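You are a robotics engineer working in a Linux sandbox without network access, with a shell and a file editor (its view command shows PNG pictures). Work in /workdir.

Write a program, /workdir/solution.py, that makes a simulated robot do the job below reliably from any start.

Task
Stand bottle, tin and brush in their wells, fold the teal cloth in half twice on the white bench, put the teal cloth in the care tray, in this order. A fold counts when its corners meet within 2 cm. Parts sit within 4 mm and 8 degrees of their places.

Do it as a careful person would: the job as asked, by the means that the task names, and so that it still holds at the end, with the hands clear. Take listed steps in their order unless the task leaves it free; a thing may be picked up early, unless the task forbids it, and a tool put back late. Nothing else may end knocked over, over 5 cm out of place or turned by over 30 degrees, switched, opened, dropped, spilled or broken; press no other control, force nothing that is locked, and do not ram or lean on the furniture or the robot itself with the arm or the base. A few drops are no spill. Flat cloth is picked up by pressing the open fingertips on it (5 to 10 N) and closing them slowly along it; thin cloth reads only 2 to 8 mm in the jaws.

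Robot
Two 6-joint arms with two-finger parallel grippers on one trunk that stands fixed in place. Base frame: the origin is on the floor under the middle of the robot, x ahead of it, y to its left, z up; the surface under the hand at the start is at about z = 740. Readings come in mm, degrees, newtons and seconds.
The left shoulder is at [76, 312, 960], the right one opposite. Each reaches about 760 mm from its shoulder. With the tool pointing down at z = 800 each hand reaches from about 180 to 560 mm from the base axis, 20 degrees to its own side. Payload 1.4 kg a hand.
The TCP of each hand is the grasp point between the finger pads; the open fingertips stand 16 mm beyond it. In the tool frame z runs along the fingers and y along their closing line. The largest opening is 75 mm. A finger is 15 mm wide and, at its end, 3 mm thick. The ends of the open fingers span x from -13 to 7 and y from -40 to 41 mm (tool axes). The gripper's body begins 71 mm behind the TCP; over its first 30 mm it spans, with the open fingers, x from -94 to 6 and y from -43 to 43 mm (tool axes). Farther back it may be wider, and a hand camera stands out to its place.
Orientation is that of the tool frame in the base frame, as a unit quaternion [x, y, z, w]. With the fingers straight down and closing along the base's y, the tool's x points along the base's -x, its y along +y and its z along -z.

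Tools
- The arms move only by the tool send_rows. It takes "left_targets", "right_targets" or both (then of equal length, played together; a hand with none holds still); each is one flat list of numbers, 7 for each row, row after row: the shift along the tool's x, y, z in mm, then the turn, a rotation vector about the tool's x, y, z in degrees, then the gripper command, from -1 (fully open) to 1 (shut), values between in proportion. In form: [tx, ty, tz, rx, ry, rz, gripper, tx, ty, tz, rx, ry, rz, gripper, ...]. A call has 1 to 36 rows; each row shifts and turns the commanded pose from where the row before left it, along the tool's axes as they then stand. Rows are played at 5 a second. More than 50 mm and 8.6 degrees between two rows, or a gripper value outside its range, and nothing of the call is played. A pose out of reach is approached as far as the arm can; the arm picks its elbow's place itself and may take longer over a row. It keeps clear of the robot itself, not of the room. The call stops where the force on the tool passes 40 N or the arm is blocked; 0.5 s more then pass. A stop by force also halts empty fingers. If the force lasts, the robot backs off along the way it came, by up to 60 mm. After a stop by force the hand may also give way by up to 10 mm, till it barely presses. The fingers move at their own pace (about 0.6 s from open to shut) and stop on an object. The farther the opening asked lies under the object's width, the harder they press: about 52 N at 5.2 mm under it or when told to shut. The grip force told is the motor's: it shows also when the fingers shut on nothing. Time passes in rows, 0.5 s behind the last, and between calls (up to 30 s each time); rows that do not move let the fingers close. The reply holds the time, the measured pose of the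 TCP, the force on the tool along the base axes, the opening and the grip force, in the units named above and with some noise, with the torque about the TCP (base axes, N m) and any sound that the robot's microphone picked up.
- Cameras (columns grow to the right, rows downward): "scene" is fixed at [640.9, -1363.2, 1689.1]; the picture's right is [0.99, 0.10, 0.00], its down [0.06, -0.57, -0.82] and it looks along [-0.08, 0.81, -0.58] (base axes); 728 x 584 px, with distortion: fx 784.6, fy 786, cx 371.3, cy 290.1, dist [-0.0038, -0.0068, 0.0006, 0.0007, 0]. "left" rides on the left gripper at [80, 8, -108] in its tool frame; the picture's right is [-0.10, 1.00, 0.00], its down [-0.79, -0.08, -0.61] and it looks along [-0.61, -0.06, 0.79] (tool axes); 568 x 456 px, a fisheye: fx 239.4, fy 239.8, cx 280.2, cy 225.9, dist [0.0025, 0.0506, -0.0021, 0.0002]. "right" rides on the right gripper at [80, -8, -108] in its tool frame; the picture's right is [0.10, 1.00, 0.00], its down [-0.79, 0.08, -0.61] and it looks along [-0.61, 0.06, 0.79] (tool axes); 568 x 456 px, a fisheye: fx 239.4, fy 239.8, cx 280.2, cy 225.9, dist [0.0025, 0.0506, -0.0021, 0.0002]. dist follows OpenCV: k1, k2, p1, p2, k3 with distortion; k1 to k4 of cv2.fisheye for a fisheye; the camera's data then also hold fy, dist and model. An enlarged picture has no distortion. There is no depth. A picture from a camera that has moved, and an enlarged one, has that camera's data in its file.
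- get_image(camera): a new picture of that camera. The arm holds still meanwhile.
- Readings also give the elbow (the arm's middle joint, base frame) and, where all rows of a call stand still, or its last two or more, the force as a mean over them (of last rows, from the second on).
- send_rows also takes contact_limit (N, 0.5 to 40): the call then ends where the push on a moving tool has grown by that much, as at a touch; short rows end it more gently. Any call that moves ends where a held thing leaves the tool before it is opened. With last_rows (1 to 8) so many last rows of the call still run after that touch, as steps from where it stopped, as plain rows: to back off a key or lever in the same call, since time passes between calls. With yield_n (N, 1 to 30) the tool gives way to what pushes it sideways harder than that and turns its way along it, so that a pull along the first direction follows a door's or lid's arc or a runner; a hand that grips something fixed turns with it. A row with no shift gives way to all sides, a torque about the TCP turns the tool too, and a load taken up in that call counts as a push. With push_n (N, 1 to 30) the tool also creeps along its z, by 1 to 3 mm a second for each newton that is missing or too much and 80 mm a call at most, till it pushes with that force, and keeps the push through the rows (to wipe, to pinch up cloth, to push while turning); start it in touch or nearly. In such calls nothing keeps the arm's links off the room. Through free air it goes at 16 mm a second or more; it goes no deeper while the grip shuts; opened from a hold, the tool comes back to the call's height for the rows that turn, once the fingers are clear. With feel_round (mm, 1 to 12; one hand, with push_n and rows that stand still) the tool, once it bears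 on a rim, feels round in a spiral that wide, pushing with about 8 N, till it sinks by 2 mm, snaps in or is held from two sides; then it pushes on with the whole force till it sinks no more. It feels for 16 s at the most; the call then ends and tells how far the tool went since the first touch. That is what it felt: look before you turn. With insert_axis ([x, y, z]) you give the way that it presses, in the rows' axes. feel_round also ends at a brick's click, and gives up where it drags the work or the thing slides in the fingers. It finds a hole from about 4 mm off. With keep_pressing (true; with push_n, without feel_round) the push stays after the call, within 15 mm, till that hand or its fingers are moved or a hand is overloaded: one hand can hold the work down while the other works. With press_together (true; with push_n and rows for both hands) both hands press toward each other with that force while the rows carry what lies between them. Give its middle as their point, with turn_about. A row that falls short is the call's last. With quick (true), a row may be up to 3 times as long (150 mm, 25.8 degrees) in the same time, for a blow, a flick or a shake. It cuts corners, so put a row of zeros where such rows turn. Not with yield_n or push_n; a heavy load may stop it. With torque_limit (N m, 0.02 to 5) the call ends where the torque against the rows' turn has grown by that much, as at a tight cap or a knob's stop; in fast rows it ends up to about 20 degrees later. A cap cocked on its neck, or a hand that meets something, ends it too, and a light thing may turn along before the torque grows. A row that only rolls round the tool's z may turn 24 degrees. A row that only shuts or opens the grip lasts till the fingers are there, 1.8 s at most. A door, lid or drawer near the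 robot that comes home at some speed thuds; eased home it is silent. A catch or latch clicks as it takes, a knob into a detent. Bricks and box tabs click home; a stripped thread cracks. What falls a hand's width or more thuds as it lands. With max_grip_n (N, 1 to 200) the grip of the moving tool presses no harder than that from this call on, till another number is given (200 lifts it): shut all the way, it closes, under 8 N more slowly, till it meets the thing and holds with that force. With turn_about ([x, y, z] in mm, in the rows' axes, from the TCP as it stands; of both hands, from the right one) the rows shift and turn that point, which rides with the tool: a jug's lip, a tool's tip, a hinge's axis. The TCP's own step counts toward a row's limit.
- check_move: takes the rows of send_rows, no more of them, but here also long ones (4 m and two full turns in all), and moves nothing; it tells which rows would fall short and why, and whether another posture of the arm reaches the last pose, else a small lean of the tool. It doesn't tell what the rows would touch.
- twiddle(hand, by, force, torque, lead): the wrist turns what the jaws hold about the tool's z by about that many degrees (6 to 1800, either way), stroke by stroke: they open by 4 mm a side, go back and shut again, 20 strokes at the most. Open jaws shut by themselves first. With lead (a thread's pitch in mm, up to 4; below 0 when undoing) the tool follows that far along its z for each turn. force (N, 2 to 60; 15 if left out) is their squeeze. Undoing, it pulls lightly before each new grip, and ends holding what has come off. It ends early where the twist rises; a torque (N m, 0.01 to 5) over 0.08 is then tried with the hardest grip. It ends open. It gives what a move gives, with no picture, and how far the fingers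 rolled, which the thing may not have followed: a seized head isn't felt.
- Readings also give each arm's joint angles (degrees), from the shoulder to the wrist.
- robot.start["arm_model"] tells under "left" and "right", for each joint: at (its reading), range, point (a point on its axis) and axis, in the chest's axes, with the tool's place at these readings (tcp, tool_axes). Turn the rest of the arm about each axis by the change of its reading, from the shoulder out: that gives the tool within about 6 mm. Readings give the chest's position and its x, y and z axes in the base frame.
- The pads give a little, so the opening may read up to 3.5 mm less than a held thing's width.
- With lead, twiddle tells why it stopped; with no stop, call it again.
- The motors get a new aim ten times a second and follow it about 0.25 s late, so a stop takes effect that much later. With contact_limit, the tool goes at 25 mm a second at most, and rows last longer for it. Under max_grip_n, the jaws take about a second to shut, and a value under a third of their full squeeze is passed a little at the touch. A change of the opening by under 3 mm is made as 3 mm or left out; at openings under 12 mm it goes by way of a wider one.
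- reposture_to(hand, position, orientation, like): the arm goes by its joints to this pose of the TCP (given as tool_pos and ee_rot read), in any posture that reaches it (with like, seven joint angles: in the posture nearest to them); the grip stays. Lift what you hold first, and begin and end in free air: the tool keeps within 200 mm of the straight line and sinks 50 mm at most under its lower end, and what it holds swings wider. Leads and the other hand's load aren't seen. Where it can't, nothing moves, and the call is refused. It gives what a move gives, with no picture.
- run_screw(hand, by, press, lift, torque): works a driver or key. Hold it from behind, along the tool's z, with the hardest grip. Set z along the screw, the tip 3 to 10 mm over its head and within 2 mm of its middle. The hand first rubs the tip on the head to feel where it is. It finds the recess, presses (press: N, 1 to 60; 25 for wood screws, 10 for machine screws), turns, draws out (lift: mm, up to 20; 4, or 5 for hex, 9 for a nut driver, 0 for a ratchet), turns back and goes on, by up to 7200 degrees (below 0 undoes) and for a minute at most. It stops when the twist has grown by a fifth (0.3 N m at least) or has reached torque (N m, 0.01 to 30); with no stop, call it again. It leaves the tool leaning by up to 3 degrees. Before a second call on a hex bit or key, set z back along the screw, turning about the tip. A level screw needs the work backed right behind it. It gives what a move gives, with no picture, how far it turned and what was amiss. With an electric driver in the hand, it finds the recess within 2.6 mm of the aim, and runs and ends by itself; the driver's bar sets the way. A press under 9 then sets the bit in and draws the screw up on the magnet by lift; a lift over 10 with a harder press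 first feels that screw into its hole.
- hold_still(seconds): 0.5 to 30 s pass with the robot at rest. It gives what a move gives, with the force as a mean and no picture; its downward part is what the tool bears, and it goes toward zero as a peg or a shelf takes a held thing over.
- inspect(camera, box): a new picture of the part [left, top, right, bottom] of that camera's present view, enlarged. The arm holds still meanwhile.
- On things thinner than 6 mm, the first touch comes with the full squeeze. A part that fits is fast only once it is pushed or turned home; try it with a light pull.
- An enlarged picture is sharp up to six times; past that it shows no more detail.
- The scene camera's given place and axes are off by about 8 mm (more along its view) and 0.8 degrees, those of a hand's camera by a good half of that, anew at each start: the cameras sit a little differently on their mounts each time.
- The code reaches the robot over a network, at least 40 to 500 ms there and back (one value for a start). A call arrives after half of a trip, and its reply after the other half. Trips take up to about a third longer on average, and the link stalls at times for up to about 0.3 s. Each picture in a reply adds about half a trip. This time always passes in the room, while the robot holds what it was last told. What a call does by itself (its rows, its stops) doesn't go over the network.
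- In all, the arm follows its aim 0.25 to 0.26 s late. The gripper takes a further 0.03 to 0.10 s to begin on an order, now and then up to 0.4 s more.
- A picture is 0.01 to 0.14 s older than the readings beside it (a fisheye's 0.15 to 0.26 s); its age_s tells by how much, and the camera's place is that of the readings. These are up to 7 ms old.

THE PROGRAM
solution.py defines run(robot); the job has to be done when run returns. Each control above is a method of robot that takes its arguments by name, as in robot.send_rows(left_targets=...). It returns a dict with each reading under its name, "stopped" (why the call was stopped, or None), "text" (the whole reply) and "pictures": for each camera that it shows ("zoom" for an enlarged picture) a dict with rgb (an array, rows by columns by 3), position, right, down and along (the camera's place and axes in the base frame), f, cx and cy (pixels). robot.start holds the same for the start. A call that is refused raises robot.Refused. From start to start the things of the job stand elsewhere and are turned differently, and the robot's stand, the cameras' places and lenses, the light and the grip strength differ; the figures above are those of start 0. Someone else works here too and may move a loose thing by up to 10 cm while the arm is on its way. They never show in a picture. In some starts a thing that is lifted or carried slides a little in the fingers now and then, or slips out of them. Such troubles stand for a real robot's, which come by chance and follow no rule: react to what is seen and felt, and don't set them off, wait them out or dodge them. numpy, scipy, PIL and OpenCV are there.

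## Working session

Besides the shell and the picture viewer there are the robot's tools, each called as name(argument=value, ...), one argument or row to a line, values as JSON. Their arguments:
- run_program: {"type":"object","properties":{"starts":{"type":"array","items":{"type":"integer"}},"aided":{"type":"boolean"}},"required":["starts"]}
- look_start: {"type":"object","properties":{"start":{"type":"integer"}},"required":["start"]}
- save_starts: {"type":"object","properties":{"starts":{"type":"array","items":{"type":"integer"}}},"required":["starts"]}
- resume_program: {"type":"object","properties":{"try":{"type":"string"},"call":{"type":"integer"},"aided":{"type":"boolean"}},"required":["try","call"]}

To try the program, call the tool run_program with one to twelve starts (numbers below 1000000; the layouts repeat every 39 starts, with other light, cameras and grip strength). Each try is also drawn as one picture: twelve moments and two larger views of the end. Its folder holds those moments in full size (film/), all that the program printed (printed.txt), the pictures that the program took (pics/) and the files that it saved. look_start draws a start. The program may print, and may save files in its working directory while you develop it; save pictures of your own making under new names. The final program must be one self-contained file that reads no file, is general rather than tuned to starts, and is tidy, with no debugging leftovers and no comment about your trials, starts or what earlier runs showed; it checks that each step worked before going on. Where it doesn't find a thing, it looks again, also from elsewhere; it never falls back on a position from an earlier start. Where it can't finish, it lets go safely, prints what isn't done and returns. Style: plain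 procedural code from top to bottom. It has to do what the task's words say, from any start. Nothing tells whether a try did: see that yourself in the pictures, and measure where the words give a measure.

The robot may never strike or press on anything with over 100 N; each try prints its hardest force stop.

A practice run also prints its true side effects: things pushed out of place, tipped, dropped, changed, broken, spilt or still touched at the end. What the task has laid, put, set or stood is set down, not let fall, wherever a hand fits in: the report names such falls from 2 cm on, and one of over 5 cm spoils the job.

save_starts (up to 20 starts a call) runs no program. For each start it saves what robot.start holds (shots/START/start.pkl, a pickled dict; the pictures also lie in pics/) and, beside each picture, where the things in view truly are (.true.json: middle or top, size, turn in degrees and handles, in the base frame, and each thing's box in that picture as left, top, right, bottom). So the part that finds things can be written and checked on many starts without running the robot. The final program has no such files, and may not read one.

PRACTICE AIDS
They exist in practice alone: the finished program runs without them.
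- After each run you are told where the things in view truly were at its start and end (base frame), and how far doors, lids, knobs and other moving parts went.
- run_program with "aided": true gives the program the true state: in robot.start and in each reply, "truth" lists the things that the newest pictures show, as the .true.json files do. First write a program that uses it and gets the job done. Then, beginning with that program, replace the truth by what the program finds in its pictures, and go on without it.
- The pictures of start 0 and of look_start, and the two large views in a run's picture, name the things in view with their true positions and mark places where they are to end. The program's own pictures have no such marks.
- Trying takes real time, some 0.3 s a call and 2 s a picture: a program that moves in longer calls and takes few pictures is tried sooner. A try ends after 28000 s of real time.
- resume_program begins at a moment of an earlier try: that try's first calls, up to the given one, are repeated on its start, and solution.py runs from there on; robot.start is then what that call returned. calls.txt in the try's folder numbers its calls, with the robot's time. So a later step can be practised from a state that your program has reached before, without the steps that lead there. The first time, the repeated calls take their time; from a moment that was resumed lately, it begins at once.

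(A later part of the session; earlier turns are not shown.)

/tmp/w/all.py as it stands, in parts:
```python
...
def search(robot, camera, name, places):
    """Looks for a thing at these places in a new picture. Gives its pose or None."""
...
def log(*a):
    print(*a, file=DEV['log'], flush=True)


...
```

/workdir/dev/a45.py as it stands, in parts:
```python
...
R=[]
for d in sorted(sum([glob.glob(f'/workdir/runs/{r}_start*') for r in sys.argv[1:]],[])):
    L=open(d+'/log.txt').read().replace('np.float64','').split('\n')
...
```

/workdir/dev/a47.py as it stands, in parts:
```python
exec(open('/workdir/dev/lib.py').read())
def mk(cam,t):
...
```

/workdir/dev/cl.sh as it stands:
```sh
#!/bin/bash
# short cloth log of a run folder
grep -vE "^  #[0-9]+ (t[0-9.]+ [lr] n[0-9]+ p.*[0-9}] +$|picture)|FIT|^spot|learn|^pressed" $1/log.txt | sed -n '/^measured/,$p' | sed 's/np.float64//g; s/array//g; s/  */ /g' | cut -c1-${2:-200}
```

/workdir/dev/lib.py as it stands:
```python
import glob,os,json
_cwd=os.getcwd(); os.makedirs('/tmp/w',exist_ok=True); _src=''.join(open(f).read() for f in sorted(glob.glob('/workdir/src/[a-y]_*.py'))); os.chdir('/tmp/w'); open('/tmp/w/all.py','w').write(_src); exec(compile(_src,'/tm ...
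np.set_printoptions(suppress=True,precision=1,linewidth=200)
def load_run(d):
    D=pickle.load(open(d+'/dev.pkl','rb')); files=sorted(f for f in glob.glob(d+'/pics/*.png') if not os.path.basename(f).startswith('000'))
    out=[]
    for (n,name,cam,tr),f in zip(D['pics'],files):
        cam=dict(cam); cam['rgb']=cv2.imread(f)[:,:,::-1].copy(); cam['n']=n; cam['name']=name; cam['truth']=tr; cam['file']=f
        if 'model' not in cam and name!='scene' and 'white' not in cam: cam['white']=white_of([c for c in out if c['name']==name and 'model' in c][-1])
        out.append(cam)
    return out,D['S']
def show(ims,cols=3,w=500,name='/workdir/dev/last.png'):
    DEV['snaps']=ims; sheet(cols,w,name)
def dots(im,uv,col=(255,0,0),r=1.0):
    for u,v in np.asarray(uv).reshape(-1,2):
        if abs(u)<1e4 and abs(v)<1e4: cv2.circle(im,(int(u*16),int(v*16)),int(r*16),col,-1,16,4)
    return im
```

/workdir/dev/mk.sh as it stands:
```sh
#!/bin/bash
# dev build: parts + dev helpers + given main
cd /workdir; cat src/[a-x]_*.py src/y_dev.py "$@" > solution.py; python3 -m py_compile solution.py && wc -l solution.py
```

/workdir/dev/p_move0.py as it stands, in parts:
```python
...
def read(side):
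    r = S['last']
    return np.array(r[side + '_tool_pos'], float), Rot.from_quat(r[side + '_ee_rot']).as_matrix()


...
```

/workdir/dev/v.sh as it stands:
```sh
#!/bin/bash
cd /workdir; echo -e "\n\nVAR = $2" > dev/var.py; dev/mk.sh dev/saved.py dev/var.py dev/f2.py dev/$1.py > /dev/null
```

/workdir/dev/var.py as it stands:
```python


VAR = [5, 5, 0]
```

```bash
cd /workdir; cat src/e_wells.py
```

```text
# ---------------------------------------------------------------- standing the things in their wells

# How far a thing may be from where it is thought to be: on a level top, anyhow, and in the fingers.
ON_LEVEL = np.array([6, 6, 1.5, 1.5, 1.5, 8])
ANYHOW = np.array([10, 10, 8, 10, 10, 10])
IN_HAND = np.array([5, 1, 5, 1.5, 8, 1.5])
WIDE = (12, 7, 4, 2, 1)


def zoom_on(robot, camera, points, margin):
    return close_up(robot, camera, np.concatenate([points + margin * d for d in np.r_[np.eye(3), -np.eye(3)]]))


def refit(robot, camera, name, pose):
    """The pose of a thing that lies free near pose, fitted in an enlarged picture; None where it is not there."""
    cam = zoom_on(robot, camera, points_at(name, pose), 14.0)
    sunk = WELLS[name][2] if norm(pose[0] - well_of(name)[0]) < 10 else -1.0
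    found, agree = fit_thing(cam, name, pose, ON_LEVEL, reaches=WIDE[1:], sunk=sunk)
    if agree < 0.75:
        other, better = fit_thing(cam, name, pose, ANYHOW, reaches=WIDE, sunk=sunk)
        if better > max(agree + 0.15, 0.7):
            found, agree = other, better
    log_fit('free', name, found, [agree])  #DEV
    points = points_at(name, found)
    return found if agree > 0.55 and -10 < points[:, 2].min() - BENCH < (32 if tray_gap(points) < 10 else 13) else None


def search(robot, camera, name, places):
    """Looks for a thing at these places in a new picture. Gives its pose or None."""
    cam = picture(robot, camera)
    for toppled in (False, True) if name == 'bottle' else (False,):
        left = places
        for _ in range(3):
            guess, score = spot_thing(cam, name, left, toppled)
            log('spot', name, camera, toppled, None if guess is None else guess[0], score)  #DEV
            if score < 0.55:
                break
            found = refit(robot, camera, name, guess)
            if found:
                return found
            left = left[norm(left - at(middle_of(name, guess), BENCH)) > 30]
    return None


def find_thing(robot, name):
    """Looks for a thing all over the bench, with the scene camera and then from the hands. Gives whether it found it."""
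    views = [('scene', None)] + [(s, leaned(s, (at(arm_base(s) + r * along(a * SIGN[s]), BENCH + 205), tool(a * SIGN[s] + turn))))
                                 for s in SIDES for r, a, turn in ((260, 0, 0), (400, 10, 0), (400, -25, 40), (300, -50, 0))]
    for camera, pose in views:
        park(robot, [s for s in SIDES if s != camera])
        if pose:
            travel(robot, {camera: pose})
            wait(robot, [camera])
        found = search(robot, camera, name, bench_points((480, 720), 3.0))
        if found:
            S['things'][name] = found
            return True
    S['things'].pop(name, None)
    return False


def look_again(robot, side, name):
    """Looks from a hand for a thing at or round its last place. Gives whether it found it."""
    pose = S['things'][name]
    picture(robot, side)
    found = refit(robot, side, name, pose) or search(robot, side, name, level_grid(at(pose[0], BENCH), (140, 140), 2.5).reshape(-1, 3))
    S['things'][name] = found or pose
    return found is not None


def shift_with(grip, name, old, new):
    """The hand's pose after a thing has turned out to lie at new instead of old."""
    axes = long_axis(name, old), long_axis(name, new)
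    turn = rotv([0, 0, 0 if axes[0] is None or axes[1] is None else wrap(heading(axes[1]) - heading(axes[0]), 180)])
    return middle_of(name, new) + turn @ (grip[0] - middle_of(name, old)), turn @ grip[1]


def holds(side):
    return width(side) > 8 and squeeze(side) > 15


def seen_in_hand(robot, side, name, held):
    """The pose of a held thing in the hand, which it may have slid or turned in."""
    hand = where(side)
    pose, pads = onto(hand, held), hand[0] + 8 * hand[1][:, 2]
    cam = zoom_on(robot, side, points_at(name, pose), 8.0)
    fits = [fit_thing(cam, name, pose, IN_HAND, hand[1], pads)]
    if fits[0][1] < 0.7:
        drops = range(0, 70, 10) if name == 'bottle' else (0, 8)
        cam = zoom_on(robot, side, np.r_[points_at(name, pose), points_at(name, raised(pose, -drops[-1]))], 18.0)
        guesses = [shifted(raised(pose, -drop), np.array([0, 0, 0, 0, turn, 0.0]), hand[1], pads) for drop in drops for turn in (0, -14, 14)]
        fits += [fit_thing(cam, name, guess, 2 * IN_HAND, hand[1], pads, WIDE) for guess in guesses]
    pose, agree = max(fits, key=lambda f: f[1])
    log_fit('held', name, pose, [fits[0][1], agree], within(held, within(hand, pose)))  #DEV
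    return within(hand, pose) if agree > 0.5 else held


def back_off(robot, side, name):
    take_up([side], 0.5)
    move(robot, {side: leaned(side, backed(where(side), BACK_OFF[name]), 0.0, 12)}, step=12)


def pick(robot, side, name, grip):
    """Takes hold of a thing, looking at it on the way there. Gives its pose in the hand, or None."""
    planned, aim = S['things'][name], grip
    set_grip(robot, [side], 75)
    for stage in ('over', 'before', 'at'):
        before = backed(aim, BACK_OFF[name])
        if stage == 'at':
            found = not any(correct(robot, {side: backed(aim, by)}, step=12.0) for by in (14.0, 1.0))
            found = found and refit(robot, side, name, S['things'][name])
            S['things'][name] = found or S['things'][name]
        else:
            go_to(robot, {side: over(side, before) if stage == 'over' else before})
            wait(robot, [side])
            found = look_again(robot, side, name) or stage == 'over'
        last, aim = aim, shift_with(grip, name, planned, S['things'][name])
        if not found or row_count(last, aim, 12.0, 8.0) > 1 or upright(planned) != upright(S['things'][name]):
            return back_off(robot, side, name) if stage == 'at' else None
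    settle(robot, {side: aim}, 1.3, 2)
    held = within(where(side), found)
    set_grip(robot, [side], 0)
    if not holds(side):
        wait(robot, [side], 2)
    if not holds(side) or abs(width(side) - THICKNESS[name]) > 7:
        set_grip(robot, [side], 75, 2)
        return back_off(robot, side, name)
    return held[0] - [0, middle_of(name, held)[1], 0], held[1]


def sag_of(side):
    return max((S['aim'][side][0] - reading(side)[0])[2], 0.0)


def hoist(robot, side, name, held):
    """Lifts a held thing just clear of the bench, or of the tray where that is under it. Gives the hand's pose there."""
    points = points_at(name, onto(where(side), held))
    pose = raised(where(side), max(BENCH + (36 if tray_gap(points, 999.0) < 12 else 21) - points[:, 2].min(), 0.0))
    for _ in range(3):
        if where(side)[0][2] < pose[0][2] - 4 and holds(side):
            move(robot, {side: leaned(side, raised(pose, sag_of(side)), 1.0, 24)}, step=8)
    return pose


def bring(robot, side, name, held, goal, lift):
    """Carries a held thing to lift over goal. Gives its pose in the hand, or None where it is lost, and whether it got there."""
    for _ in range(4):
        start = hoist(robot, side, name, held)
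        if not holds(side):
            break
        held = seen_in_hand(robot, side, name, held)
        if points_at(name, onto(where(side), held))[:, 2].min() < BENCH + 9:
            continue
        value, _, pose = best_place(side, name, goal, held, lift)
        if value < -8 and goal[1] is not None:
            break
        end = raised(pose, lift)
        if not move(robot, {side: carry_way(side, name, held, start, end, sag_of(side))}, step=22):
            correct(robot, {side: leaned(side, end, 3.0, 10)})
        if not holds(side):
            break
        picture(robot, side)
        held = seen_in_hand(robot, side, name, held)
        if norm(onto(where(side), held)[0] - goal[0] - lift * UP) < 16:
            return held, True
    if not holds(side):
        S['things'][name] = standing(at(onto(where(side), held)[0], BENCH), heading(onto(where(side), held)[1][:, 0]))
    return held if holds(side) else None, False


def lower(robot, side, pose, heights):
    """Lets a loaded hand down onto pose by steps, righting it on the way. Gives how far over pose it came to rest."""
    for height in heights:
        correct(robot, {side: raised(pose, height)}, step=6.0)
    nudge(robot, {side: -(where(side)[0][2] - pose[0][2] + 3) * UP}, step=3.5)
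    return where(side)[0][2] - pose[0][2]


def release(robot, side, name):
    """Lets what the thing stands on bear the load, opens and draws back."""
    here, there = S['aim'][side], raised(reading(side), -1.5)
    rows = straight(here, there, 1 + int(row_count(here, there, 5.0, 2.0)))
    play(robot, {side: [(*pose, S['grip'][side]) for pose in rows]})
    set_grip(robot, [side], THICKNESS[name] + 14, 2)
    back_off(robot, side, name)


def set_down(robot, side, name, held, goal):
    """Stands a held thing at a free place, or straight under the hand where it can't get there. Gives whether it stands."""
    held, there = bring(robot, side, name, held, goal, 21)
    if held:
        pose = best_place(side, name, goal, held, 21)[2]
        if not there:
            pose = raised(where(side), BENCH - points_at(name, onto(where(side), held))[:, 2].min())
        lower(robot, side, pose, (10, 4))
        foot, axes = onto(where(side), held)
        S['things'][name] = standing(at(foot, CLOTH_LEVEL), heading(axes[:, 0]))
        release(robot, side, name)
    return held is not None


def offset_from(cam, place, pose):
    """How far pose lies beside place, once it is slid along the line of sight to the level of place."""
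    line = pose[0] - cam['position']
    return pose[0] - place[0] - line * (pose[0][2] - place[0][2]) / line[2]


def seen_well(robot, side, name, held, guess, span):
    """The pose of the well under a held thing with the picture that shows it; None where it is not there."""
    cam = zoom_on(robot, side, np.r_[around(guess, 36, 20), points_at(name, (guess, well_of(name)[1]))[::3]], 9.0)
    well, agree = fit_well(cam, name, covers(cam, name, onto(where(side), held)), guess, span)
    log_fit('well', name, well, [agree], within(well_of(name), well))  #DEV
    return (standing(well[0], heading(well[1][:, 0])) if agree > 0.6 else None), cam


def nearest_place(side, name, goal, held, lift):
    return min(places_for(side, name, goal, held), key=lambda option: row_count(where(side), raised(option[1], lift), 10.0, 1.0))


def centre_brush(robot, side, held, well):
    """Slides the brush, whose bristles have play in their well, to the middle of it."""
    for _ in range(3):
        held = seen_in_hand(robot, side, 'brush', held)
        seen, cam = seen_well(robot, side, 'brush', held, well[0], 3.0)
        if not seen or not holds(side):
            break
        off = offset_from(cam, nearest_place(side, 'brush', seen, held, 0)[0], onto(where(side), held))
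        log('centre', off)  #DEV
        if not 1.3 < norm(off) < 9:
            break
        settle(robot, {side: (where(side)[0] - off + 0.5 * UP, where(side)[1])}, 0.7, 3)


def seat(robot, name, held):
    """Stands the thing in the right hand in its well, else on the cloth. Gives whether it has set it down."""
    side, depth = 'right', WELLS[name][2] - 4
    for attempt in range(4):
        held, there = bring(robot, side, name, held, well_of(name), 34)
        well = seen_well(robot, side, name, held, well_of(name)[0], 9.0)[0] if there else None
        if not well:
            break
        pose = nearest_place(side, name, well, held, 34)[1]
        pose = pose[0] + min(attempt, 1) * 1.5 * along(120 * attempt), pose[1]
        short = lower(robot, side, pose, (26, depth + 5, depth + 1.5))
        if 3 < short < depth - 4:
            nudge(robot, {side: -8 * UP}, step=2.0)
        log('short', short, where(side)[0] - pose[0])  #DEV
        if holds(side) and short < depth - 4:
            if name == 'brush':
                centre_brush(robot, side, held, well)
            release(robot, side, name)
            S['things'][name] = well
            if look_again(robot, side, name):
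                off = offset_from(S[side + '_view'], well, S['things'][name])
                log('seated?', off, S['things'][name][0][2] - well[0][2], vec_of(within(well, S['things'][name])[1]))  #DEV
                if norm(off) < 7 and S['things'][name][1][2, 2] > np.cos(np.radians(6)):
                    S['things'][name] = well_of(name)
                    S['seated'].append(name)
            return True
    return held is not None and set_down(robot, side, name, held, handover_spots()[0])


def stand_in_well(robot, name):
    """Takes a thing to its well, by way of the cloth where the right hand can't do it alone. Gives whether it is there."""
    known = handed = False
    for _ in range(12):
        if not known and not find_thing(robot, name):
            break
        side = 'right'
        value, grip, goal = best_grip(side, name, [well_of(name)], 34)
        if value < (-8 if handed else 2):
            options = [(*best_grip(s, name, handover_spots(), 21), s) for s in SIDES]
            value, grip, goal, side = max(options, key=lambda option: option[0])
        log('PLAN', name, side, value, S['things'][name][0], goal[0])  #DEV
        if value < -12:
            break
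        park(robot, [s for s in SIDES if s != side])
        planned = S['things'][name]
        held = pick(robot, side, name, grip)
        if not held:
            known, handed = norm(S['things'][name][0] - planned[0]) > 12, False
            S['missed'] += [] if known else [(side, grip)]
            continue
        known = handed = seat(robot, name, held) if goal[1] is not None else set_down(robot, side, name, held, goal)
        if name in S['seated']:
            return True
        if not known:
            set_grip(robot, [side], 75)
            go_to(robot, {side: over(side, where(side))})
            known = look_again(robot, side, name)
        if goal[1] is not None:
            find_tray(robot)
    return False
```

```bash
cd /workdir; dev/v.sh m28 "[0]"; wc -l solution.py
```

```text
2420 solution.py
```

run_program(
  starts=[9,48,87,22,61,100,31,70,109,35,74,113],
  aided=true,
)

```text
start 9: the program ran to its end; ended at 225 s after 145 calls; force stops 0; side effects: none; picture: runs/049_start9/film.png
truly, at the start (base frame, mm): polish bottle middle [583.0, 402.0, 797.0], turned 16.0 degrees; wax tin middle [348.0, 379.0, 756.0], turned -12.0 degrees; upholstery brush middle [430.0, 552.0, 758.0], turned 23.0 degrees; teal cloth middle [472.0, 139.0, 741.0], its own corners [[297.0, 318.0, 741.0], [297.0, -25.0, 741.0], [638.0, -33.0, 741.0], [639.0, 311.0, 741.0]], 100% lying open; white bench top [595.0, 135.0, 740.0], turned -90.0 degrees; care tray top [411.0, -175.0, 744.0], turned -90.0 degrees; care tray middle [445.0, -175.0, 752.0], turned -90.0 degrees
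truly, at the end (base frame, mm): polish bottle middle [583.0, 402.0, 797.0], turned 16.0 degrees; wax tin middle [348.0, 379.0, 756.0], turned -12.0 degrees; upholstery brush middle [430.0, 552.0, 758.0], turned 23.0 degrees; teal cloth middle [403.0, -178.0, 749.0], its own corners [[488.0, -98.0, 747.0], [486.0, -97.0, 748.0], [487.0, -106.0, 756.0], [483.0, -98.0, 745.0]], 26% lying open; white bench top [595.0, 135.0, 740.0], turned -90.0 degrees; care tray top [411.0, -175.0, 744.0], turned -90.0 degrees; care tray middle [445.0, -175.0, 752.0], turned -90.0 degrees
done 3

start 48: the program ran to its end; ended at 190 s after 148 calls; force stops 0; side effects: none; picture: runs/049_start48/film.png
truly, at the start (base frame, mm): polish bottle middle [583.0, 402.0, 797.0], turned 16.0 degrees; wax tin middle [348.0, 379.0, 756.0], turned -12.0 degrees; upholstery brush middle [430.0, 552.0, 758.0], turned 23.0 degrees; teal cloth middle [472.0, 139.0, 741.0], its own corners [[297.0, 318.0, 741.0], [297.0, -25.0, 741.0], [638.0, -33.0, 741.0], [639.0, 311.0, 741.0]], 100% lying open; white bench top [595.0, 135.0, 740.0], turned -90.0 degrees; care tray top [411.0, -175.0, 744.0], turned -90.0 degrees; care tray middle [445.0, -175.0, 752.0], turned -90.0 degrees
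truly, at the end (base frame, mm): polish bottle middle [583.0, 402.0, 797.0], turned 16.0 degrees; wax tin middle [348.0, 379.0, 756.0], turned -12.0 degrees; upholstery brush middle [430.0, 552.0, 758.0], turned 23.0 degrees; teal cloth middle [406.0, -176.0, 750.0], its own corners [[485.0, -96.0, 746.0], [490.0, -97.0, 746.0], [492.0, -104.0, 757.0], [481.0, -95.0, 745.0]], 27% lying open; white bench top [595.0, 135.0, 740.0], turned -90.0 degrees; care tray top [411.0, -175.0, 744.0], turned -90.0 degrees; care tray middle [445.0, -175.0, 752.0], turned -90.0 degrees
done 3

start 87: the program ran to its end; ended at 243 s after 149 calls; force stops 0; side effects: none; picture: runs/049_start87/film.png
truly, at the start (base frame, mm): polish bottle middle [583.0, 402.0, 797.0], turned 16.0 degrees; wax tin middle [348.0, 379.0, 756.0], turned -12.0 degrees; upholstery brush middle [430.0, 552.0, 758.0], turned 23.0 degrees; teal cloth middle [472.0, 139.0, 741.0], its own corners [[297.0, 318.0, 741.0], [297.0, -25.0, 741.0], [638.0, -33.0, 741.0], [639.0, 311.0, 741.0]], 100% lying open; white bench top [595.0, 135.0, 740.0], turned -90.0 degrees; care tray top [411.0, -175.0, 744.0], turned -90.0 degrees; care tray middle [445.0, -175.0, 752.0], turned -90.0 degrees
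truly, at the end (base frame, mm): polish bottle middle [583.0, 402.0, 797.0], turned 16.0 degrees; wax tin middle [348.0, 379.0, 756.0], turned -12.0 degrees; upholstery brush middle [430.0, 552.0, 758.0], turned 23.0 degrees; teal cloth middle [401.0, -187.0, 750.0], its own corners [[478.0, -104.0, 747.0], [484.0, -106.0, 746.0], [482.0, -109.0, 752.0], [473.0, -104.0, 745.0]], 27% lying open; white bench top [595.0, 135.0, 740.0], turned -90.0 degrees; care tray top [411.0, -175.0, 744.0], turned -90.0 degrees; care tray middle [445.0, -175.0, 752.0], turned -90.0 degrees
done 3

start 22: the program ran to its end; ended at 262 s after 149 calls; force stops 0; side effects: none; picture: runs/049_start22/film.png
truly, at the start (base frame, mm): polish bottle middle [565.0, 404.0, 797.0], turned 11.0 degrees; wax tin middle [473.0, 426.0, 756.0], turned -64.0 degrees; upholstery brush middle [325.0, 354.0, 758.0], turned -99.0 degrees; teal cloth middle [490.0, 110.0, 741.0], its own corners [[335.0, 307.0, 741.0], [298.0, -35.0, 741.0], [636.0, -79.0, 741.0], [674.0, 262.0, 741.0]], 100% lying open; white bench top [545.0, 85.0, 740.0], turned -90.0 degrees; care tray top [361.0, -225.0, 744.0], turned -90.0 degrees; care tray middle [395.0, -225.0, 752.0], turned -90.0 degrees
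truly, at the end (base frame, mm): polish bottle middle [565.0, 404.0, 797.0], turned 11.0 degrees; wax tin middle [473.0, 426.0, 756.0], turned -64.0 degrees; upholstery brush middle [316.0, 365.0, 755.0], turned -138.0 degrees; teal cloth middle [358.0, -229.0, 749.0], its own corners [[439.0, -146.0, 747.0], [440.0, -146.0, 748.0], [444.0, -159.0, 757.0], [434.0, -146.0, 745.0]], 28% lying open; white bench top [545.0, 85.0, 740.0], turned -90.0 degrees; care tray top [361.0, -225.0, 744.0], turned -90.0 degrees
done 3

start 61: the program ran to its end; ended at 233 s after 134 calls; force stops 0; side effects: none; picture: runs/049_start61/film.png
truly, at the start (base frame, mm): polish bottle middle [565.0, 404.0, 797.0], turned 11.0 degrees; wax tin middle [473.0, 426.0, 756.0], turned -64.0 degrees; upholstery brush middle [325.0, 354.0, 758.0], turned -99.0 degrees; teal cloth middle [490.0, 110.0, 741.0], its own corners [[335.0, 307.0, 741.0], [298.0, -35.0, 741.0], [636.0, -79.0, 741.0], [674.0, 262.0, 741.0]], 100% lying open; white bench top [545.0, 85.0, 740.0], turned -90.0 degrees; care tray top [361.0, -225.0, 744.0], turned -90.0 degrees; care tray middle [395.0, -225.0, 752.0], turned -90.0 degrees
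truly, at the end (base frame, mm): polish bottle middle [565.0, 404.0, 797.0], turned 11.0 degrees; wax tin middle [473.0, 426.0, 756.0], turned -64.0 degrees; upholstery brush middle [325.0, 354.0, 758.0], turned -99.0 degrees; teal cloth middle [350.0, -235.0, 750.0], its own corners [[421.0, -152.0, 746.0], [429.0, -151.0, 745.0], [431.0, -152.0, 756.0], [419.0, -151.0, 745.0]], 27% lying open; white bench top [545.0, 85.0, 740.0], turned -90.0 degrees; care tray top [361.0, -225.0, 744.0], turned -90.0 degrees; care tray middle [395.0, -225.0, 752.0], turned -90.0 degrees
done 3

start 100: the program ran to its end; ended at 216 s after 143 calls; force stops 0; side effects: none; picture: runs/049_start100/film.png
truly, at the start (base frame, mm): polish bottle middle [565.0, 404.0, 797.0], turned 11.0 degrees; wax tin middle [473.0, 426.0, 756.0], turned -64.0 degrees; upholstery brush middle [325.0, 354.0, 758.0], turned -99.0 degrees; teal cloth middle [490.0, 110.0, 741.0], its own corners [[335.0, 307.0, 741.0], [298.0, -35.0, 741.0], [636.0, -79.0, 741.0], [674.0, 262.0, 741.0]], 100% lying open; white bench top [545.0, 85.0, 740.0], turned -90.0 degrees; care tray top [361.0, -225.0, 744.0], turned -90.0 degrees; care tray middle [395.0, -225.0, 752.0], turned -90.0 degrees
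truly, at the end (base frame, mm): polish bottle middle [565.0, 404.0, 797.0], turned 11.0 degrees; wax tin middle [473.0, 426.0, 756.0], turned -64.0 degrees; upholstery brush middle [325.0, 354.0, 758.0], turned -99.0 degrees; teal cloth middle [356.0, -220.0, 750.0], its own corners [[445.0, -148.0, 747.0], [435.0, -144.0, 747.0], [441.0, -147.0, 759.0], [447.0, -147.0, 745.0]], 26% lying open; white bench top [545.0, 85.0, 740.0], turned -90.0 degrees; care tray top [361.0, -225.0, 744.0], turned -90.0 degrees; care tray middle [395.0, -225.0, 752.0], turned -90.0 degrees
done 3

start 31: the program ran to its end; ended at 253 s after 151 calls; force stops 0; side effects: none; picture: runs/049_start31/film.png
truly, at the start (base frame, mm): polish bottle middle [504.0, 446.0, 797.0], turned -155.0 degrees; wax tin middle [378.0, 519.0, 756.0], turned 102.0 degrees; upholstery brush middle [320.0, 422.0, 758.0], turned -87.0 degrees; teal cloth middle [465.0, 178.0, 741.0], its own corners [[260.0, 322.0, 741.0], [323.0, -16.0, 741.0], [660.0, 40.0, 741.0], [597.0, 378.0, 741.0]], 100% lying open; white bench top [545.0, 135.0, 740.0], turned -90.0 degrees; care tray top [361.0, -175.0, 744.0], turned -90.0 degrees; care tray middle [395.0, -175.0, 752.0], turned -90.0 degrees
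truly, at the end (base frame, mm): polish bottle middle [504.0, 446.0, 797.0], turned -155.0 degrees; wax tin middle [378.0, 519.0, 756.0], turned 102.0 degrees; upholstery brush middle [320.0, 422.0, 758.0], turned -87.0 degrees; teal cloth middle [355.0, -182.0, 750.0], its own corners [[436.0, -117.0, 746.0], [437.0, -91.0, 745.0], [434.0, -89.0, 748.0], [433.0, -117.0, 745.0]], 28% lying open; white bench top [545.0, 135.0, 740.0], turned -90.0 degrees; care tray top [361.0, -175.0, 744.0], turned -90.0 degrees; care tray middle [395.0, -175.0, 752.0], turned -90.0 degrees
done 3

start 70: the program ran to its end; ended at 191 s after 135 calls; force stops 0; side effects: none; picture: runs/049_start70/film.png
truly, at the start (base frame, mm): polish bottle middle [504.0, 446.0, 797.0], turned -155.0 degrees; wax tin middle [379.0, 519.0, 756.0], turned 102.0 degrees; upholstery brush middle [320.0, 422.0, 758.0], turned -87.0 degrees; teal cloth middle [465.0, 178.0, 741.0], its own corners [[260.0, 321.0, 741.0], [323.0, -16.0, 741.0], [660.0, 40.0, 741.0], [597.0, 377.0, 741.0]], 100% lying open; white bench top [545.0, 135.0, 740.0], turned -90.0 degrees; care tray top [361.0, -175.0, 744.0], turned -90.0 degrees; care tray middle [395.0, -175.0, 752.0], turned -90.0 degrees
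truly, at the end (base frame, mm): polish bottle middle [504.0, 446.0, 797.0], turned -155.0 degrees; wax tin middle [379.0, 519.0, 756.0], turned 102.0 degrees; upholstery brush middle [320.0, 422.0, 758.0], turned -87.0 degrees; teal cloth middle [349.0, -179.0, 749.0], its own corners [[425.0, -95.0, 746.0], [432.0, -97.0, 745.0], [432.0, -102.0, 751.0], [419.0, -94.0, 745.0]], 27% lying open; white bench top [545.0, 135.0, 740.0], turned -90.0 degrees; care tray top [361.0, -175.0, 744.0], turned -90.0 degrees; care tray middle [395.0, -175.0, 752.0], turned -90.0 degrees
done 3

start 109: the program ran to its end; ended at 213 s after 134 calls; force stops 0; side effects: none; picture: runs/049_start109/film.png
truly, at the start (base frame, mm): polish bottle middle [504.0, 446.0, 797.0], turned -155.0 degrees; wax tin middle [379.0, 519.0, 756.0], turned 102.0 degrees; upholstery brush middle [320.0, 422.0, 758.0], turned -87.0 degrees; teal cloth middle [465.0, 178.0, 741.0], its own corners [[260.0, 321.0, 741.0], [323.0, -16.0, 741.0], [660.0, 40.0, 741.0], [597.0, 377.0, 741.0]], 100% lying open; white bench top [545.0, 135.0, 740.0], turned -90.0 degrees; care tray top [361.0, -175.0, 744.0], turned -90.0 degrees; care tray middle [395.0, -175.0, 752.0], turned -90.0 degrees
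truly, at the end (base frame, mm): polish bottle middle [504.0, 446.0, 797.0], turned -155.0 degrees; wax tin middle [379.0, 519.0, 756.0], turned 102.0 degrees; upholstery brush middle [320.0, 422.0, 758.0], turned -87.0 degrees; teal cloth middle [356.0, -180.0, 750.0], its own corners [[437.0, -101.0, 746.0], [442.0, -102.0, 747.0], [444.0, -110.0, 756.0], [432.0, -100.0, 745.0]], 27% lying open; white bench top [545.0, 135.0, 740.0], turned -90.0 degrees; care tray top [361.0, -175.0, 744.0], turned -90.0 degrees; care tray middle [395.0, -175.0, 752.0], turned -90.0 degrees
done 3

start 35: the program ran to its end; ended at 185 s after 148 calls; force stops 0; side effects: none; picture: runs/049_start35/film.png
truly, at the start (base frame, mm): polish bottle middle [411.0, 470.0, 797.0], turned -111.0 degrees; wax tin middle [302.0, 489.0, 756.0], turned 40.0 degrees; upholstery brush middle [300.0, 381.0, 758.0], turned 31.0 degrees; teal cloth middle [395.0, 98.0, 741.0], its own corners [[220.0, 277.0, 741.0], [220.0, -66.0, 741.0], [561.0, -74.0, 741.0], [562.0, 270.0, 741.0]], 100% lying open; white bench top [495.0, 85.0, 740.0], turned -90.0 degrees; care tray top [311.0, -225.0, 744.0], turned -90.0 degrees; care tray middle [345.0, -225.0, 752.0], turned -90.0 degrees
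truly, at the end (base frame, mm): polish bottle middle [411.0, 470.0, 797.0], turned -111.0 degrees; wax tin middle [302.0, 489.0, 756.0], turned 40.0 degrees; upholstery brush middle [300.0, 381.0, 758.0], turned 31.0 degrees; teal cloth middle [308.0, -221.0, 750.0], its own corners [[390.0, -142.0, 746.0], [394.0, -142.0, 747.0], [393.0, -147.0, 759.0], [386.0, -141.0, 745.0]], 26% lying open; white bench top [495.0, 85.0, 740.0], turned -90.0 degrees; care tray top [311.0, -225.0, 744.0], turned -90.0 degrees; care tray middle [345.0, -225.0, 752.0], turned -90.0 degrees
done 3

start 74: the program ran to its end; ended at 260 s after 220 calls; force stops 0; side effects: none; picture: runs/049_start74/film.png
truly, at the start (base frame, mm): polish bottle middle [411.0, 470.0, 797.0], turned -111.0 degrees; wax tin middle [302.0, 489.0, 756.0], turned 40.0 degrees; upholstery brush middle [300.0, 381.0, 758.0], turned 31.0 degrees; teal cloth middle [395.0, 98.0, 741.0], its own corners [[220.0, 277.0, 741.0], [220.0, -66.0, 741.0], [561.0, -74.0, 741.0], [562.0, 270.0, 741.0]], 100% lying open; white bench top [495.0, 85.0, 740.0], turned -90.0 degrees; care tray top [311.0, -225.0, 744.0], turned -90.0 degrees; care tray middle [345.0, -225.0, 752.0], turned -90.0 degrees
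truly, at the end (base frame, mm): polish bottle middle [411.0, 470.0, 797.0], turned -111.0 degrees; wax tin middle [302.0, 489.0, 756.0], turned 40.0 degrees; upholstery brush middle [300.0, 381.0, 758.0], turned 31.0 degrees; teal cloth middle [307.0, -226.0, 750.0], its own corners [[389.0, -151.0, 747.0], [396.0, -153.0, 745.0], [398.0, -156.0, 756.0], [386.0, -149.0, 745.0]], 27% lying open; white bench top [495.0, 85.0, 740.0], turned -90.0 degrees; care tray top [311.0, -225.0, 744.0], turned -90.0 degrees; care tray middle [345.0, -225.0, 752.0], turned -90.0 degrees
done 3

start 113: the program ran to its end; ended at 201 s after 145 calls; force stops 0; side effects: none; picture: runs/049_start113/film.png
truly, at the start (base frame, mm): polish bottle middle [411.0, 470.0, 797.0], turned -111.0 degrees; wax tin middle [302.0, 489.0, 756.0], turned 40.0 degrees; upholstery brush middle [300.0, 381.0, 758.0], turned 31.0 degrees; teal cloth middle [395.0, 98.0, 741.0], its own corners [[220.0, 277.0, 741.0], [220.0, -66.0, 741.0], [561.0, -74.0, 741.0], [562.0, 270.0, 741.0]], 100% lying open; white bench top [495.0, 85.0, 740.0], turned -90.0 degrees; care tray top [311.0, -225.0, 744.0], turned -90.0 degrees; care tray middle [345.0, -225.0, 752.0], turned -90.0 degrees
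truly, at the end (base frame, mm): polish bottle middle [411.0, 470.0, 797.0], turned -111.0 degrees; wax tin middle [302.0, 489.0, 756.0], turned 40.0 degrees; upholstery brush middle [300.0, 381.0, 758.0], turned 31.0 degrees; teal cloth middle [311.0, -232.0, 750.0], its own corners [[394.0, -154.0, 747.0], [400.0, -158.0, 746.0], [400.0, -161.0, 752.0], [389.0, -154.0, 745.0]], 26% lying open; white bench top [495.0, 85.0, 740.0], turned -90.0 degrees; care tray top [311.0, -225.0, 744.0], turned -90.0 degrees; care tray middle [345.0, -225.0, 752.0], turned -90.0 degrees
done 3
```

```bash
cd /workdir; python3 dev/a23.py 049 | tr -d '\n' | sed 's/start/\nstart/g'; echo; python3 dev/a44.py 049 | head -13; python3 dev/a45.py 049
```

```text
start9      PAR 0 S601/0/0 P(2.7,11.6,1.9),(2.7,8.0,1.9) T34/29 F1 c0-c3[-3,-2,15] c1-c2[-7,8,15] S384/0/0 P(6.3,26.5,5.0) L89/4.3 F2 [[4,2],[0,8],[3,-3]] max 17 R0 p 0 0 S97/0/0 P(3.2,53.7,3.1) END [[5,0],[3,1],[4,-8]] max 14 INTRAY [-95.9 -98.2] [ 77.8 112.5] -1
start48      PAR 0 S531/0/0 P(2.7,10.8,1.9),(2.9,9.6,2.1) T34/29 F1 c0-c3[0,-3,11] c1-c2[-6,8,14] S162/0/0 P(4.6,54.3,4.5) L90/4.4 F2 [[3,0],[1,7],[8,-2]] max 18 R0 p 0 0 S127/0/0 P(3.6,36.6,3.1) END [[4,-1],[9,-2],[11,-9]] max 19 INTRAY [-95.8 -93.7] [82.1 95. ] -6
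start87      PAR 0 S589/0/0 P(3.0,9.1,2.1),(2.7,11.7,1.9) T34/29 F1 c0-c3[1,-1,11] c1-c2[-3,8,14] S220/0/0 P(6.0,27.8,4.8) L87/4.8 F2 [[5,0],[8,4],[7,-2]] max 11 R0 p 0 0 S148/0/0 P(3.3,54.4,3.3) END [[5,0],[11,-2],[9,-5]] max 12 INTRAY [-102.  -101.7] [77.5 84.1] -5
start22      PAR 0 S497/0/0 P(3.1,9.0,2.2),(2.7,13.0,2.0) T34/29 F1 c0-c3[3,-1,10] c1-c2[-7,8,15] S364/0/0 P(6.1,26.5,4.8) L67/5.0 F2 [[5,1],[3,2],[10,-11]] max 20 R0 p 0 0 S28/0/0 P(3.4,24.8,2.7) END [[5,0],[6,0],[10,-13]] max 20 INTRAY [-93.4 -94.5] [84.4 90.7] -4
start61      PAR 0 S602/0/0 P(2.6,11.8,1.9),(2.7,12.3,1.9) T35/29 F1 c0-c3[-4,-2,12] c1-c2[-10,9,16] S441/0/0 P(4.2,60.1,4.4) L99/4.4 F2 [[1,0],[5,9],[6,6]] max 16 R0 p 0 0 S140/0/0 P(6.2,51.2,6.0) END [[2,-1],[10,0],[12,-1]] max 16 INTRAY [-106.3  -97.4] [81.2 88.1] -2
start100      PAR 0 S595/0/0 P(2.2,59.9,2.3),(3.0,6.8,2.1) T39/33 F1 c0-c3[-7,-2,12] c1-c2[-16,8,16] S207/0/0 P(4.1,60.0,4.3) L94/4.3 F2 [[-3,-1],[-26,1],[-6,3]] max 31 R753 F2 [[-3,-1],[-26,1],[-6,3]] max 31 R3 p 0 0 S93/0/0 P(4.1,21.9,3.1) END [[-2,-1],[-12,3],[-6,0]] max 15 INTRAY [-96.8 -93.1] [ 87.2 113.8] -9
start31      PAR 0 S547/0/0 P(3.2,9.2,2.3),(2.9,11.9,2.1) T34/29 F1 c0-c3[-5,-2,16] c1-c2[-7,9,15] S234/0/0 P(4.7,54.1,4.6) L99/4.2 F2 [[3,0],[0,24],[-3,28]] max 29 R1464 F2 [[3,0],[1,24],[-3,27]] max 29 R309 F2 [[3,0],[1,24],[-3,27]] max 29 p 0 0 S128/0/0 P(4.3,40.8,3.8) END [[3,0],[4,26],[1,28]] max 28 INTRAY [-91.3 -98. ] [80.8 99.8] -1
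start70      PAR 0 S495/0/0 P(2.8,10.9,2.0),(2.0,53.9,2.0) T35/29 F1 c0-c3[-1,-3,14] c1-c2[-6,8,16] S211/0/0 P(6.0,29.8,4.9) L94/4.8 F2 [[6,1],[12,3],[13,-3]] max 16 R0 p 0 0 S157/0/0 P(3.6,39.3,3.1) END [[6,-1],[13,-3],[13,-8]] max 16 INTRAY [-104.5  -92.8] [74.8 95.5] -2
start109      PAR 0 S534/0/0 P(2.9,8.4,2.0),(2.2,54.1,2.2) T34/29 F1 c0-c3[-3,-2,16] c1-c2[-6,8,15] S216/0/0 P(6.0,27.9,4.8) L85/4.2 F2 [[5,0],[2,6],[9,-5]] max 20 R212 p 0 0 S133/0/0 P(3.8,12.9,2.7) END [[5,-1],[10,-2],[12,-10]] max 19 INTRAY [-93.5 -98.3] [84.4 95.4] -7
start35      PAR 0 S612/0/0 P(2.7,9.4,1.9),(3.0,7.7,2.1) T34/29 F1 c0-c3[-3,-3,14] c1-c2[-6,5,13] S213/0/0 P(4.5,52.9,4.4) L90/4.1 F2 [[4,-4],[0,6],[8,-2]] max 26 R60 p 0 0 S184/0/0 P(3.6,53.2,3.5) END [[4,-1],[8,-1],[7,-6]] max 17 INTRAY [-95.1 -90.2] [ 83.9 104.6] -6
start74      PAR 0 S615/0/0 P(2.3,53.0,2.2),(2.3,53.2,2.3) T34/29 F1 c0-c3[-5,-4,15] c1-c2[-7,8,15] S343/0/0 P(9.0,53.0,8.8) P(3.5,53.2,3.4) P(3.9,28.5,3.1) F1 c0-c3[-4,-2,14] c1-c2[-4,2,13] S230/0/0 P(9.8,48.1,9.2) P(7.4,50.6,7.1) L83/6.5 F2 [[2,-2],[-2,3],[6,-1]] max 23 R31 p 0 0 S95/0/0 P(3.5,52.9,3.4) END [[3,-2],[10,-4],[12,-7]] max 18 INTRAY [-96.2 -98. ] [ 87.2 117.6] -3
start113      PAR 0 S589/0/0 P(3.0,7.4,2.1),(2.8,12.1,2.0) T34/29 F1 c0-c3[-2,-3,15] c1-c2[-6,8,15] S368/0/0 P(6.9,27.4,5.5) L86/4.7 F2 [[5,0],[10,1],[10,-2]] max 14 R0 p 0 0 S112/0/0 P(3.6,53.0,3.5) END [[5,0],[11,-4],[11,-7]] max 15 INTRAY [-93.  -99.1] [ 90.4 106.8] -2
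049_100 [-1.7  8.7  0.7  0.8  0.8  0.6 -1.3  4.2  3.2  1.3  0.  -1.2]
049_109 [-1.9  8.2  0.1  0.5  1.5  1.2  0.6  2.7  3.2  0.2 -1.  -1.2]
049_113 [-2.9  8.3  0.1  1.   0.6  0.3 -1.   3.8  2.8  1.6  0.1 -0.3]
049_22 [-1.2  8.4  0.8  0.3  2.3  1.4  1.2  1.3  1.8  0.6 -0.8 -0.5]
049_31 [-1.7  9.4 -0.5  0.   1.7  1.3 -0.4  2.8  1.9  1.5 -1.  -1.4]
049_35 [-2.9  5.1  0.7  0.8  1.  -0.2 -3.5  2.6  4.4  1.1 -3.  -2. ]
049_48 [-3.   8.2  0.7 -0.1  1.9  2.   0.3  4.4  2.4  1.2  0.1 -0.2]
049_61 [-1.8  9.6  1.4  1.5  0.4  0.8  0.8  3.8  2.3  1.6 -1.  -1.4]
049_70 [-2.9  8.3  0.1  0.   1.   1.6  0.3  3.5  1.7  1.5  0.1 -1.4]
049_74 [-3.8  8.3  0.8  0.2  1.   0.4 -2.4  4.7  4.6  1.2  0.  -0.2]
049_87 [-1.1  8.1  0.   0.7  2.   1.3  2.6  2.6  1.8  0.5 -0.9 -0.5]
049_9 [-1.9  8.3  0.6  0.5  1.5  1.6  1.1  4.2  2.1  1.3 -1.  -1.3]
[-2.2  8.2  0.5  0.5  1.3  1.  -0.1  3.4  2.7  1.1 -0.7 -1. ] [0.8 1.  0.5 0.4 0.6 0.6 1.6 0.9 0.9 0.4 0.8 0.6]
049_100 [ -5.9 -10.3   3.3   2.1  80.4   1.1  82.2  -1.8   0.6  40.8   8.7   1.    4.3   2.5]
049_109 [ 8.8  7.9 -5.3  5.9 82.7  2.1 75.6  7.1  0.5 40.9  8.2  1.   6.6  2.2]
049_113 [ 9.9 15.6 -2.6  0.4 82.3  2.3 70.7 11.6  0.6 35.7  8.3  1.   4.4  3.3]
049_22 [  9.3   9.6 -11.6   1.8  81.7   1.8  71.1  10.6  -0.5  43.9   8.4   1.    4.6   3.5]
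049_31 [-1.5  7.8 28.1 24.  82.7  2.4 76.8  5.9  0.6 40.5  9.4  1.   5.6  3. ]
049_35 [ 8.   6.  -2.2  6.  75.3  2.8 61.5 13.8  0.6 38.2  5.1  1.   6.   1.3]
049_48 [ 7.9  7.  -2.3  7.  80.7  1.3 76.   4.7  0.5 41.   8.2  1.   4.7  1.8]
049_61 [ 6.3 15.   5.6  8.7 76.   2.5 67.4  8.5  0.6 41.9  9.6  1.   5.3  3.3]
049_70 [12.8 17.7 -3.7  2.3 82.   1.7 70.  11.9  0.5 38.1  8.3  1.   5.6  3.2]
049_74 [ 6.   2.  -1.2  3.1 78.4  3.1 65.6 12.8 -0.5 37.6  2.1  2.   5.   1.7]
049_87 [ 6.9 10.8 -2.4  3.6 81.8  1.7 74.4  7.4  1.5 37.6  8.1  1.   3.6  3. ]
049_9 [ 2.9  7.  -3.1  8.  82.2  1.7 77.1  5.1  0.5 38.1  8.3  1.   3.6  2.5]
[ 5.9  8.   0.2  6.1 80.5  2.1 72.4  8.1  0.5 39.5  7.7  1.1  4.9  2.6] [5.  7.  9.3 6.  2.5 0.6 5.5 4.2 0.5 2.2 2.  0.3 0.9 0.7]
[1.0, 0.77, -0.61, -0.44, -0.03, 0.21, -0.6, 0.77, -0.11, -0.19, -0.16, 0.0, 0.25, 0.09]
[0.77, 1.0, -0.12, 0.02, 0.11, 0.23, -0.42, 0.61, 0.17, -0.18, 0.27, -0.26, 0.15, 0.5]
[-0.61, -0.12, 1.0, 0.88, 0.02, 0.21, 0.23, -0.29, 0.25, 0.06, 0.24, -0.05, 0.18, 0.1]
[-0.44, 0.02, 0.88, 1.0, 0.08, 0.22, 0.2, -0.22, 0.18, 0.23, 0.27, -0.15, 0.27, 0.0]
```

```bash
cd /workdir; grep -h "^SCENE" runs/049_*/log.txt; dev/cl.sh runs/049_start31 | sed -n '/near the end/,$p' | head -50
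```

```text
SCENE None [457.9 287.7 749. ] 79.24681657420378
SCENE None [473.6 310.2 749. ] 79.94116249423678
SCENE None [469.7 294.3 749. ] 79.51278621245189
SCENE [-0.1  5.3 -7.5] [469.8 273.4 749. ] 79.06179105245178
SCENE None [468.6 312.2 749. ] 79.49411894175492
SCENE None [470.9 290.7 749. ] 71.2615789655642
SCENE None [471. 320. 749.] 79.51522025104055
SCENE None [462.9 286.3 749. ] 71.31168491582179
SCENE None [470.9 330.6 749. ] 79.62572840656914
SCENE None [471.1 288.7 749. ] 73.37864944403485
SCENE None [472.7 327.6 749. ] 80.52871559126328
SCENE [-4.1  4.4 -7.5] [469.8 321.1 749. ] 79.86294852211861
near the end {'left': ([467.3, 320.7, 741.5]), 'right': ([476.7, -24.1, 741.5])}
 TRUE [[400, 316, 789], [407, -14, 791], [477, -23, 741], [466, 321, 741]] top 807.0 open 0.53 d03 82 d12 86 d01 330 d23 344 d02 351 d13 343
release [([434.1, 308.5, 748.4]), ([446.9, -12.8, 747. ])] [2.9, 2.5]
measured 0 [[298, 320], [314, -33], [484, -22], [465, 319]] [354.7 170. 343.1 166.9]
 TRUE [[461, 318, 757], [477, -15, 756], [484, -24, 741], [466, 320, 741]] top 759.0 open 0.52 d03 17 d12 18 d01 333 d23 344 d02 342 d13 336
STILL 234 0 0
edge [ 0.2 -5. 0. ]
PINCH [(4.7, 54.1, 4.6)] [(32.0)]
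LIFT 99 4.2
dragged2 [474.4 319.5 741.5] (([386.6, 302.9, 741.5]), ([ 0.1, -1. , -0. ])) [465.9 309.6 740. ]
 TRUE [[461, 309, 756], [453, 108, 846], [450, 84, 808], [466, 310, 741]] top 849.0 open 0.35 d03 16 d12 45 d01 220 d23 236 d02 231 d13 228
SCENE None [468.6 312.2 749. ] 79.49411894175492
release [391.4 266.5 752.3] 4.3
measured 1 [[298, 309], [310, 149], [481, 158], [462, 343]] [160.8 171.2 186. 167.4]
 TRUE [[469, 311, 742], [466, 335, 741], [463, 339, 748], [466, 311, 741]] top 776.0 open 0.26 d03 3 d12 9 d01 24 d23 29 d02 29 d13 24
find_tray 0 [ 398.8 -187. -0.3] 89 200
RUFFLES 1464
measured 1 [[316, 333], [310, 149], [482, 158], [460, 345]] [184.1 172.3 188.4 144.6]
 TRUE [[469, 311, 742], [467, 335, 741], [463, 338, 751], [466, 311, 741]] top 772.0 open 0.28 d03 3 d12 11 d01 24 d23 29 d02 29 d13 24
RUFFLES 309
measured 1 [[316, 333], [310, 149], [481, 158], [460, 345]] [184.1 171.7 188.3 144.8]
 TRUE [[469, 311, 742], [467, 335, 741], [463, 338, 751], [466, 311, 741]] top 772.0 open 0.28 d03 3 d12 11 d01 24 d23 29 d02 29 d13 24
STOW pitch 0 0.0 [396.2 154.1 741.5]
STILL 128 0 0
edge [-0.1 1.2 0. ]
PINCH [(4.3, 40.8, 3.8)] [(27.3)]
end
 TRUE [[440, -130, 746], [441, -104, 745], [438, -102, 748], [437, -130, 745]] top 776.0 open 0.28 d03 3 d12 5 d01 26 d23 28 d02 28 d13 26
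INTRAY [-91.3 -98. ] [80.8 99.8] -1
done 3
real time 657.7183954715729
```

View /workdir/runs/049_start31/sheet.png

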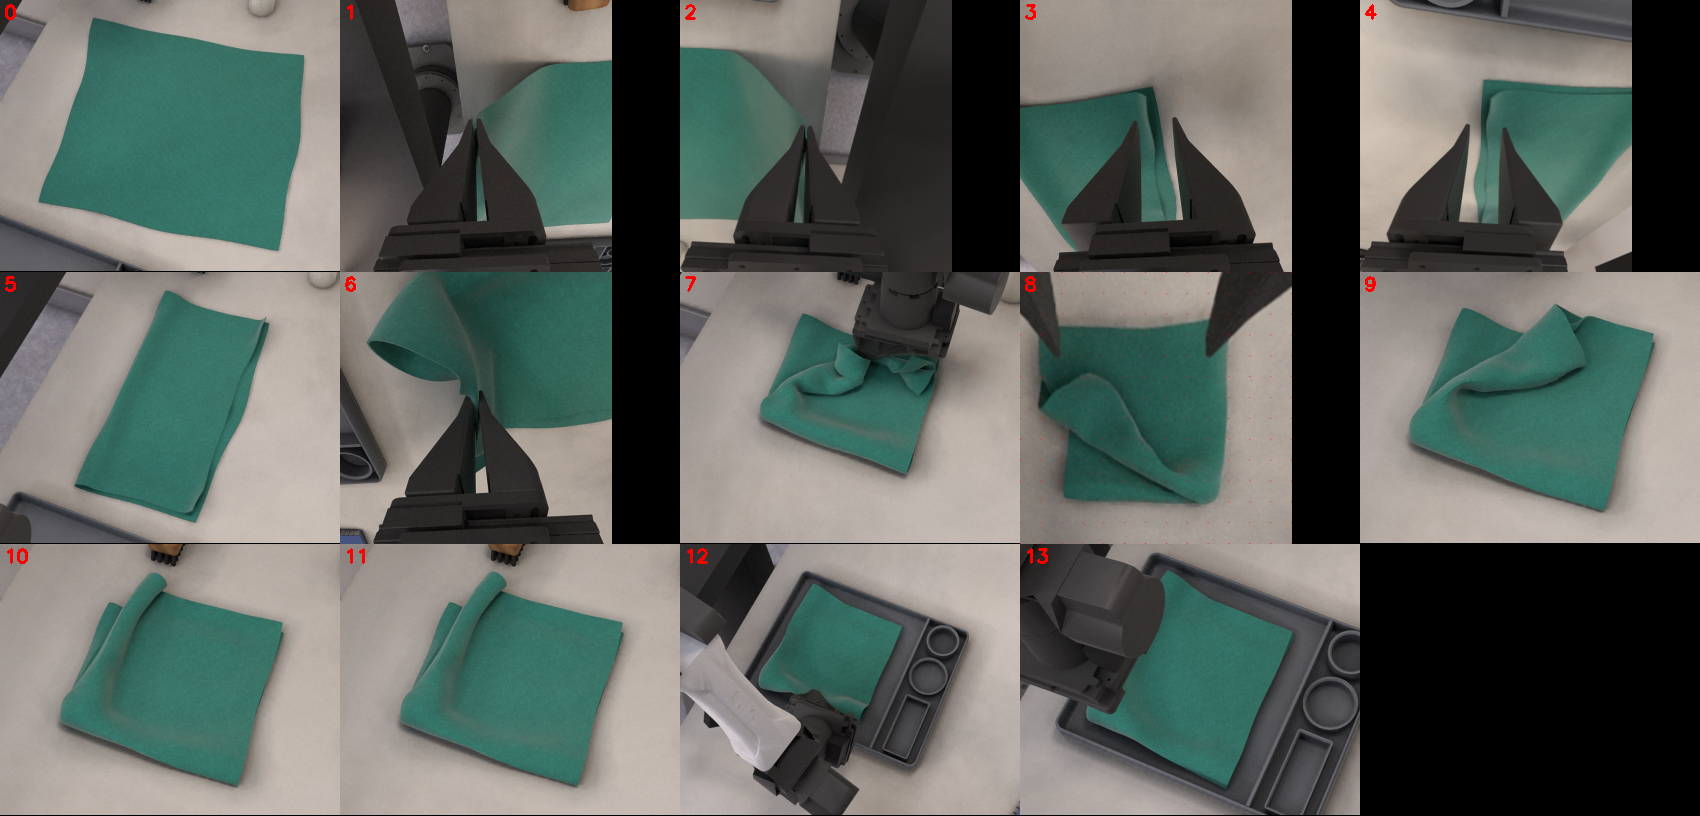

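```bash
cd /workdir; cat > dev/a48.py <<'E'
exec(open('/workdir/dev/lib.py').read())
import sys,re
ims=[]
for d in sorted(sum([glob.glob(f'/workdir/runs/{r}_start*') for r in sys.argv[2:]],[])):
    L=open(d+'/log.txt').read().split('\n')
    i=next((k for k,l in enumerate(L) if l.startswith('dragged2')),None)
    if i is None: continue
    pics,_=load_run(d); byn={c['n']:c for c in pics}
    def pic(k,step,name):
        while not (' picture '+name) in L[k]: k+=step
        return byn[int(re.search(r'#(\d+)',L[k]).group(1))]
    r=next(k for k in range(i,len(L)) if L[k].startswith('release'))
    lift=[k for k in range(i) if L[k].startswith('LIFT')]
    opts={'r':lambda:pic(r,1,'scene'),'s':lambda:pic(i,1,'scene'),'h':lambda:pic(i,-1,'left'),'l':lambda:pic(lift[-1],-1,'scene'),'g':lambda:pic(i,-1,'left zoom')}
    for o in sys.argv[1]:
        im=opts[o]()['rgb'].copy(); cv2.putText(im,d.split('/')[-1].replace('start',''),(60,40),0,1.3,(255,255,0),3); ims.append(im)
show(ims,6 if len(sys.argv[1])!=1 else 4,300 if len(sys.argv[1])!=1 else 440)
E
python3 dev/a48.py lsr 049
```

```text
(no output)
```

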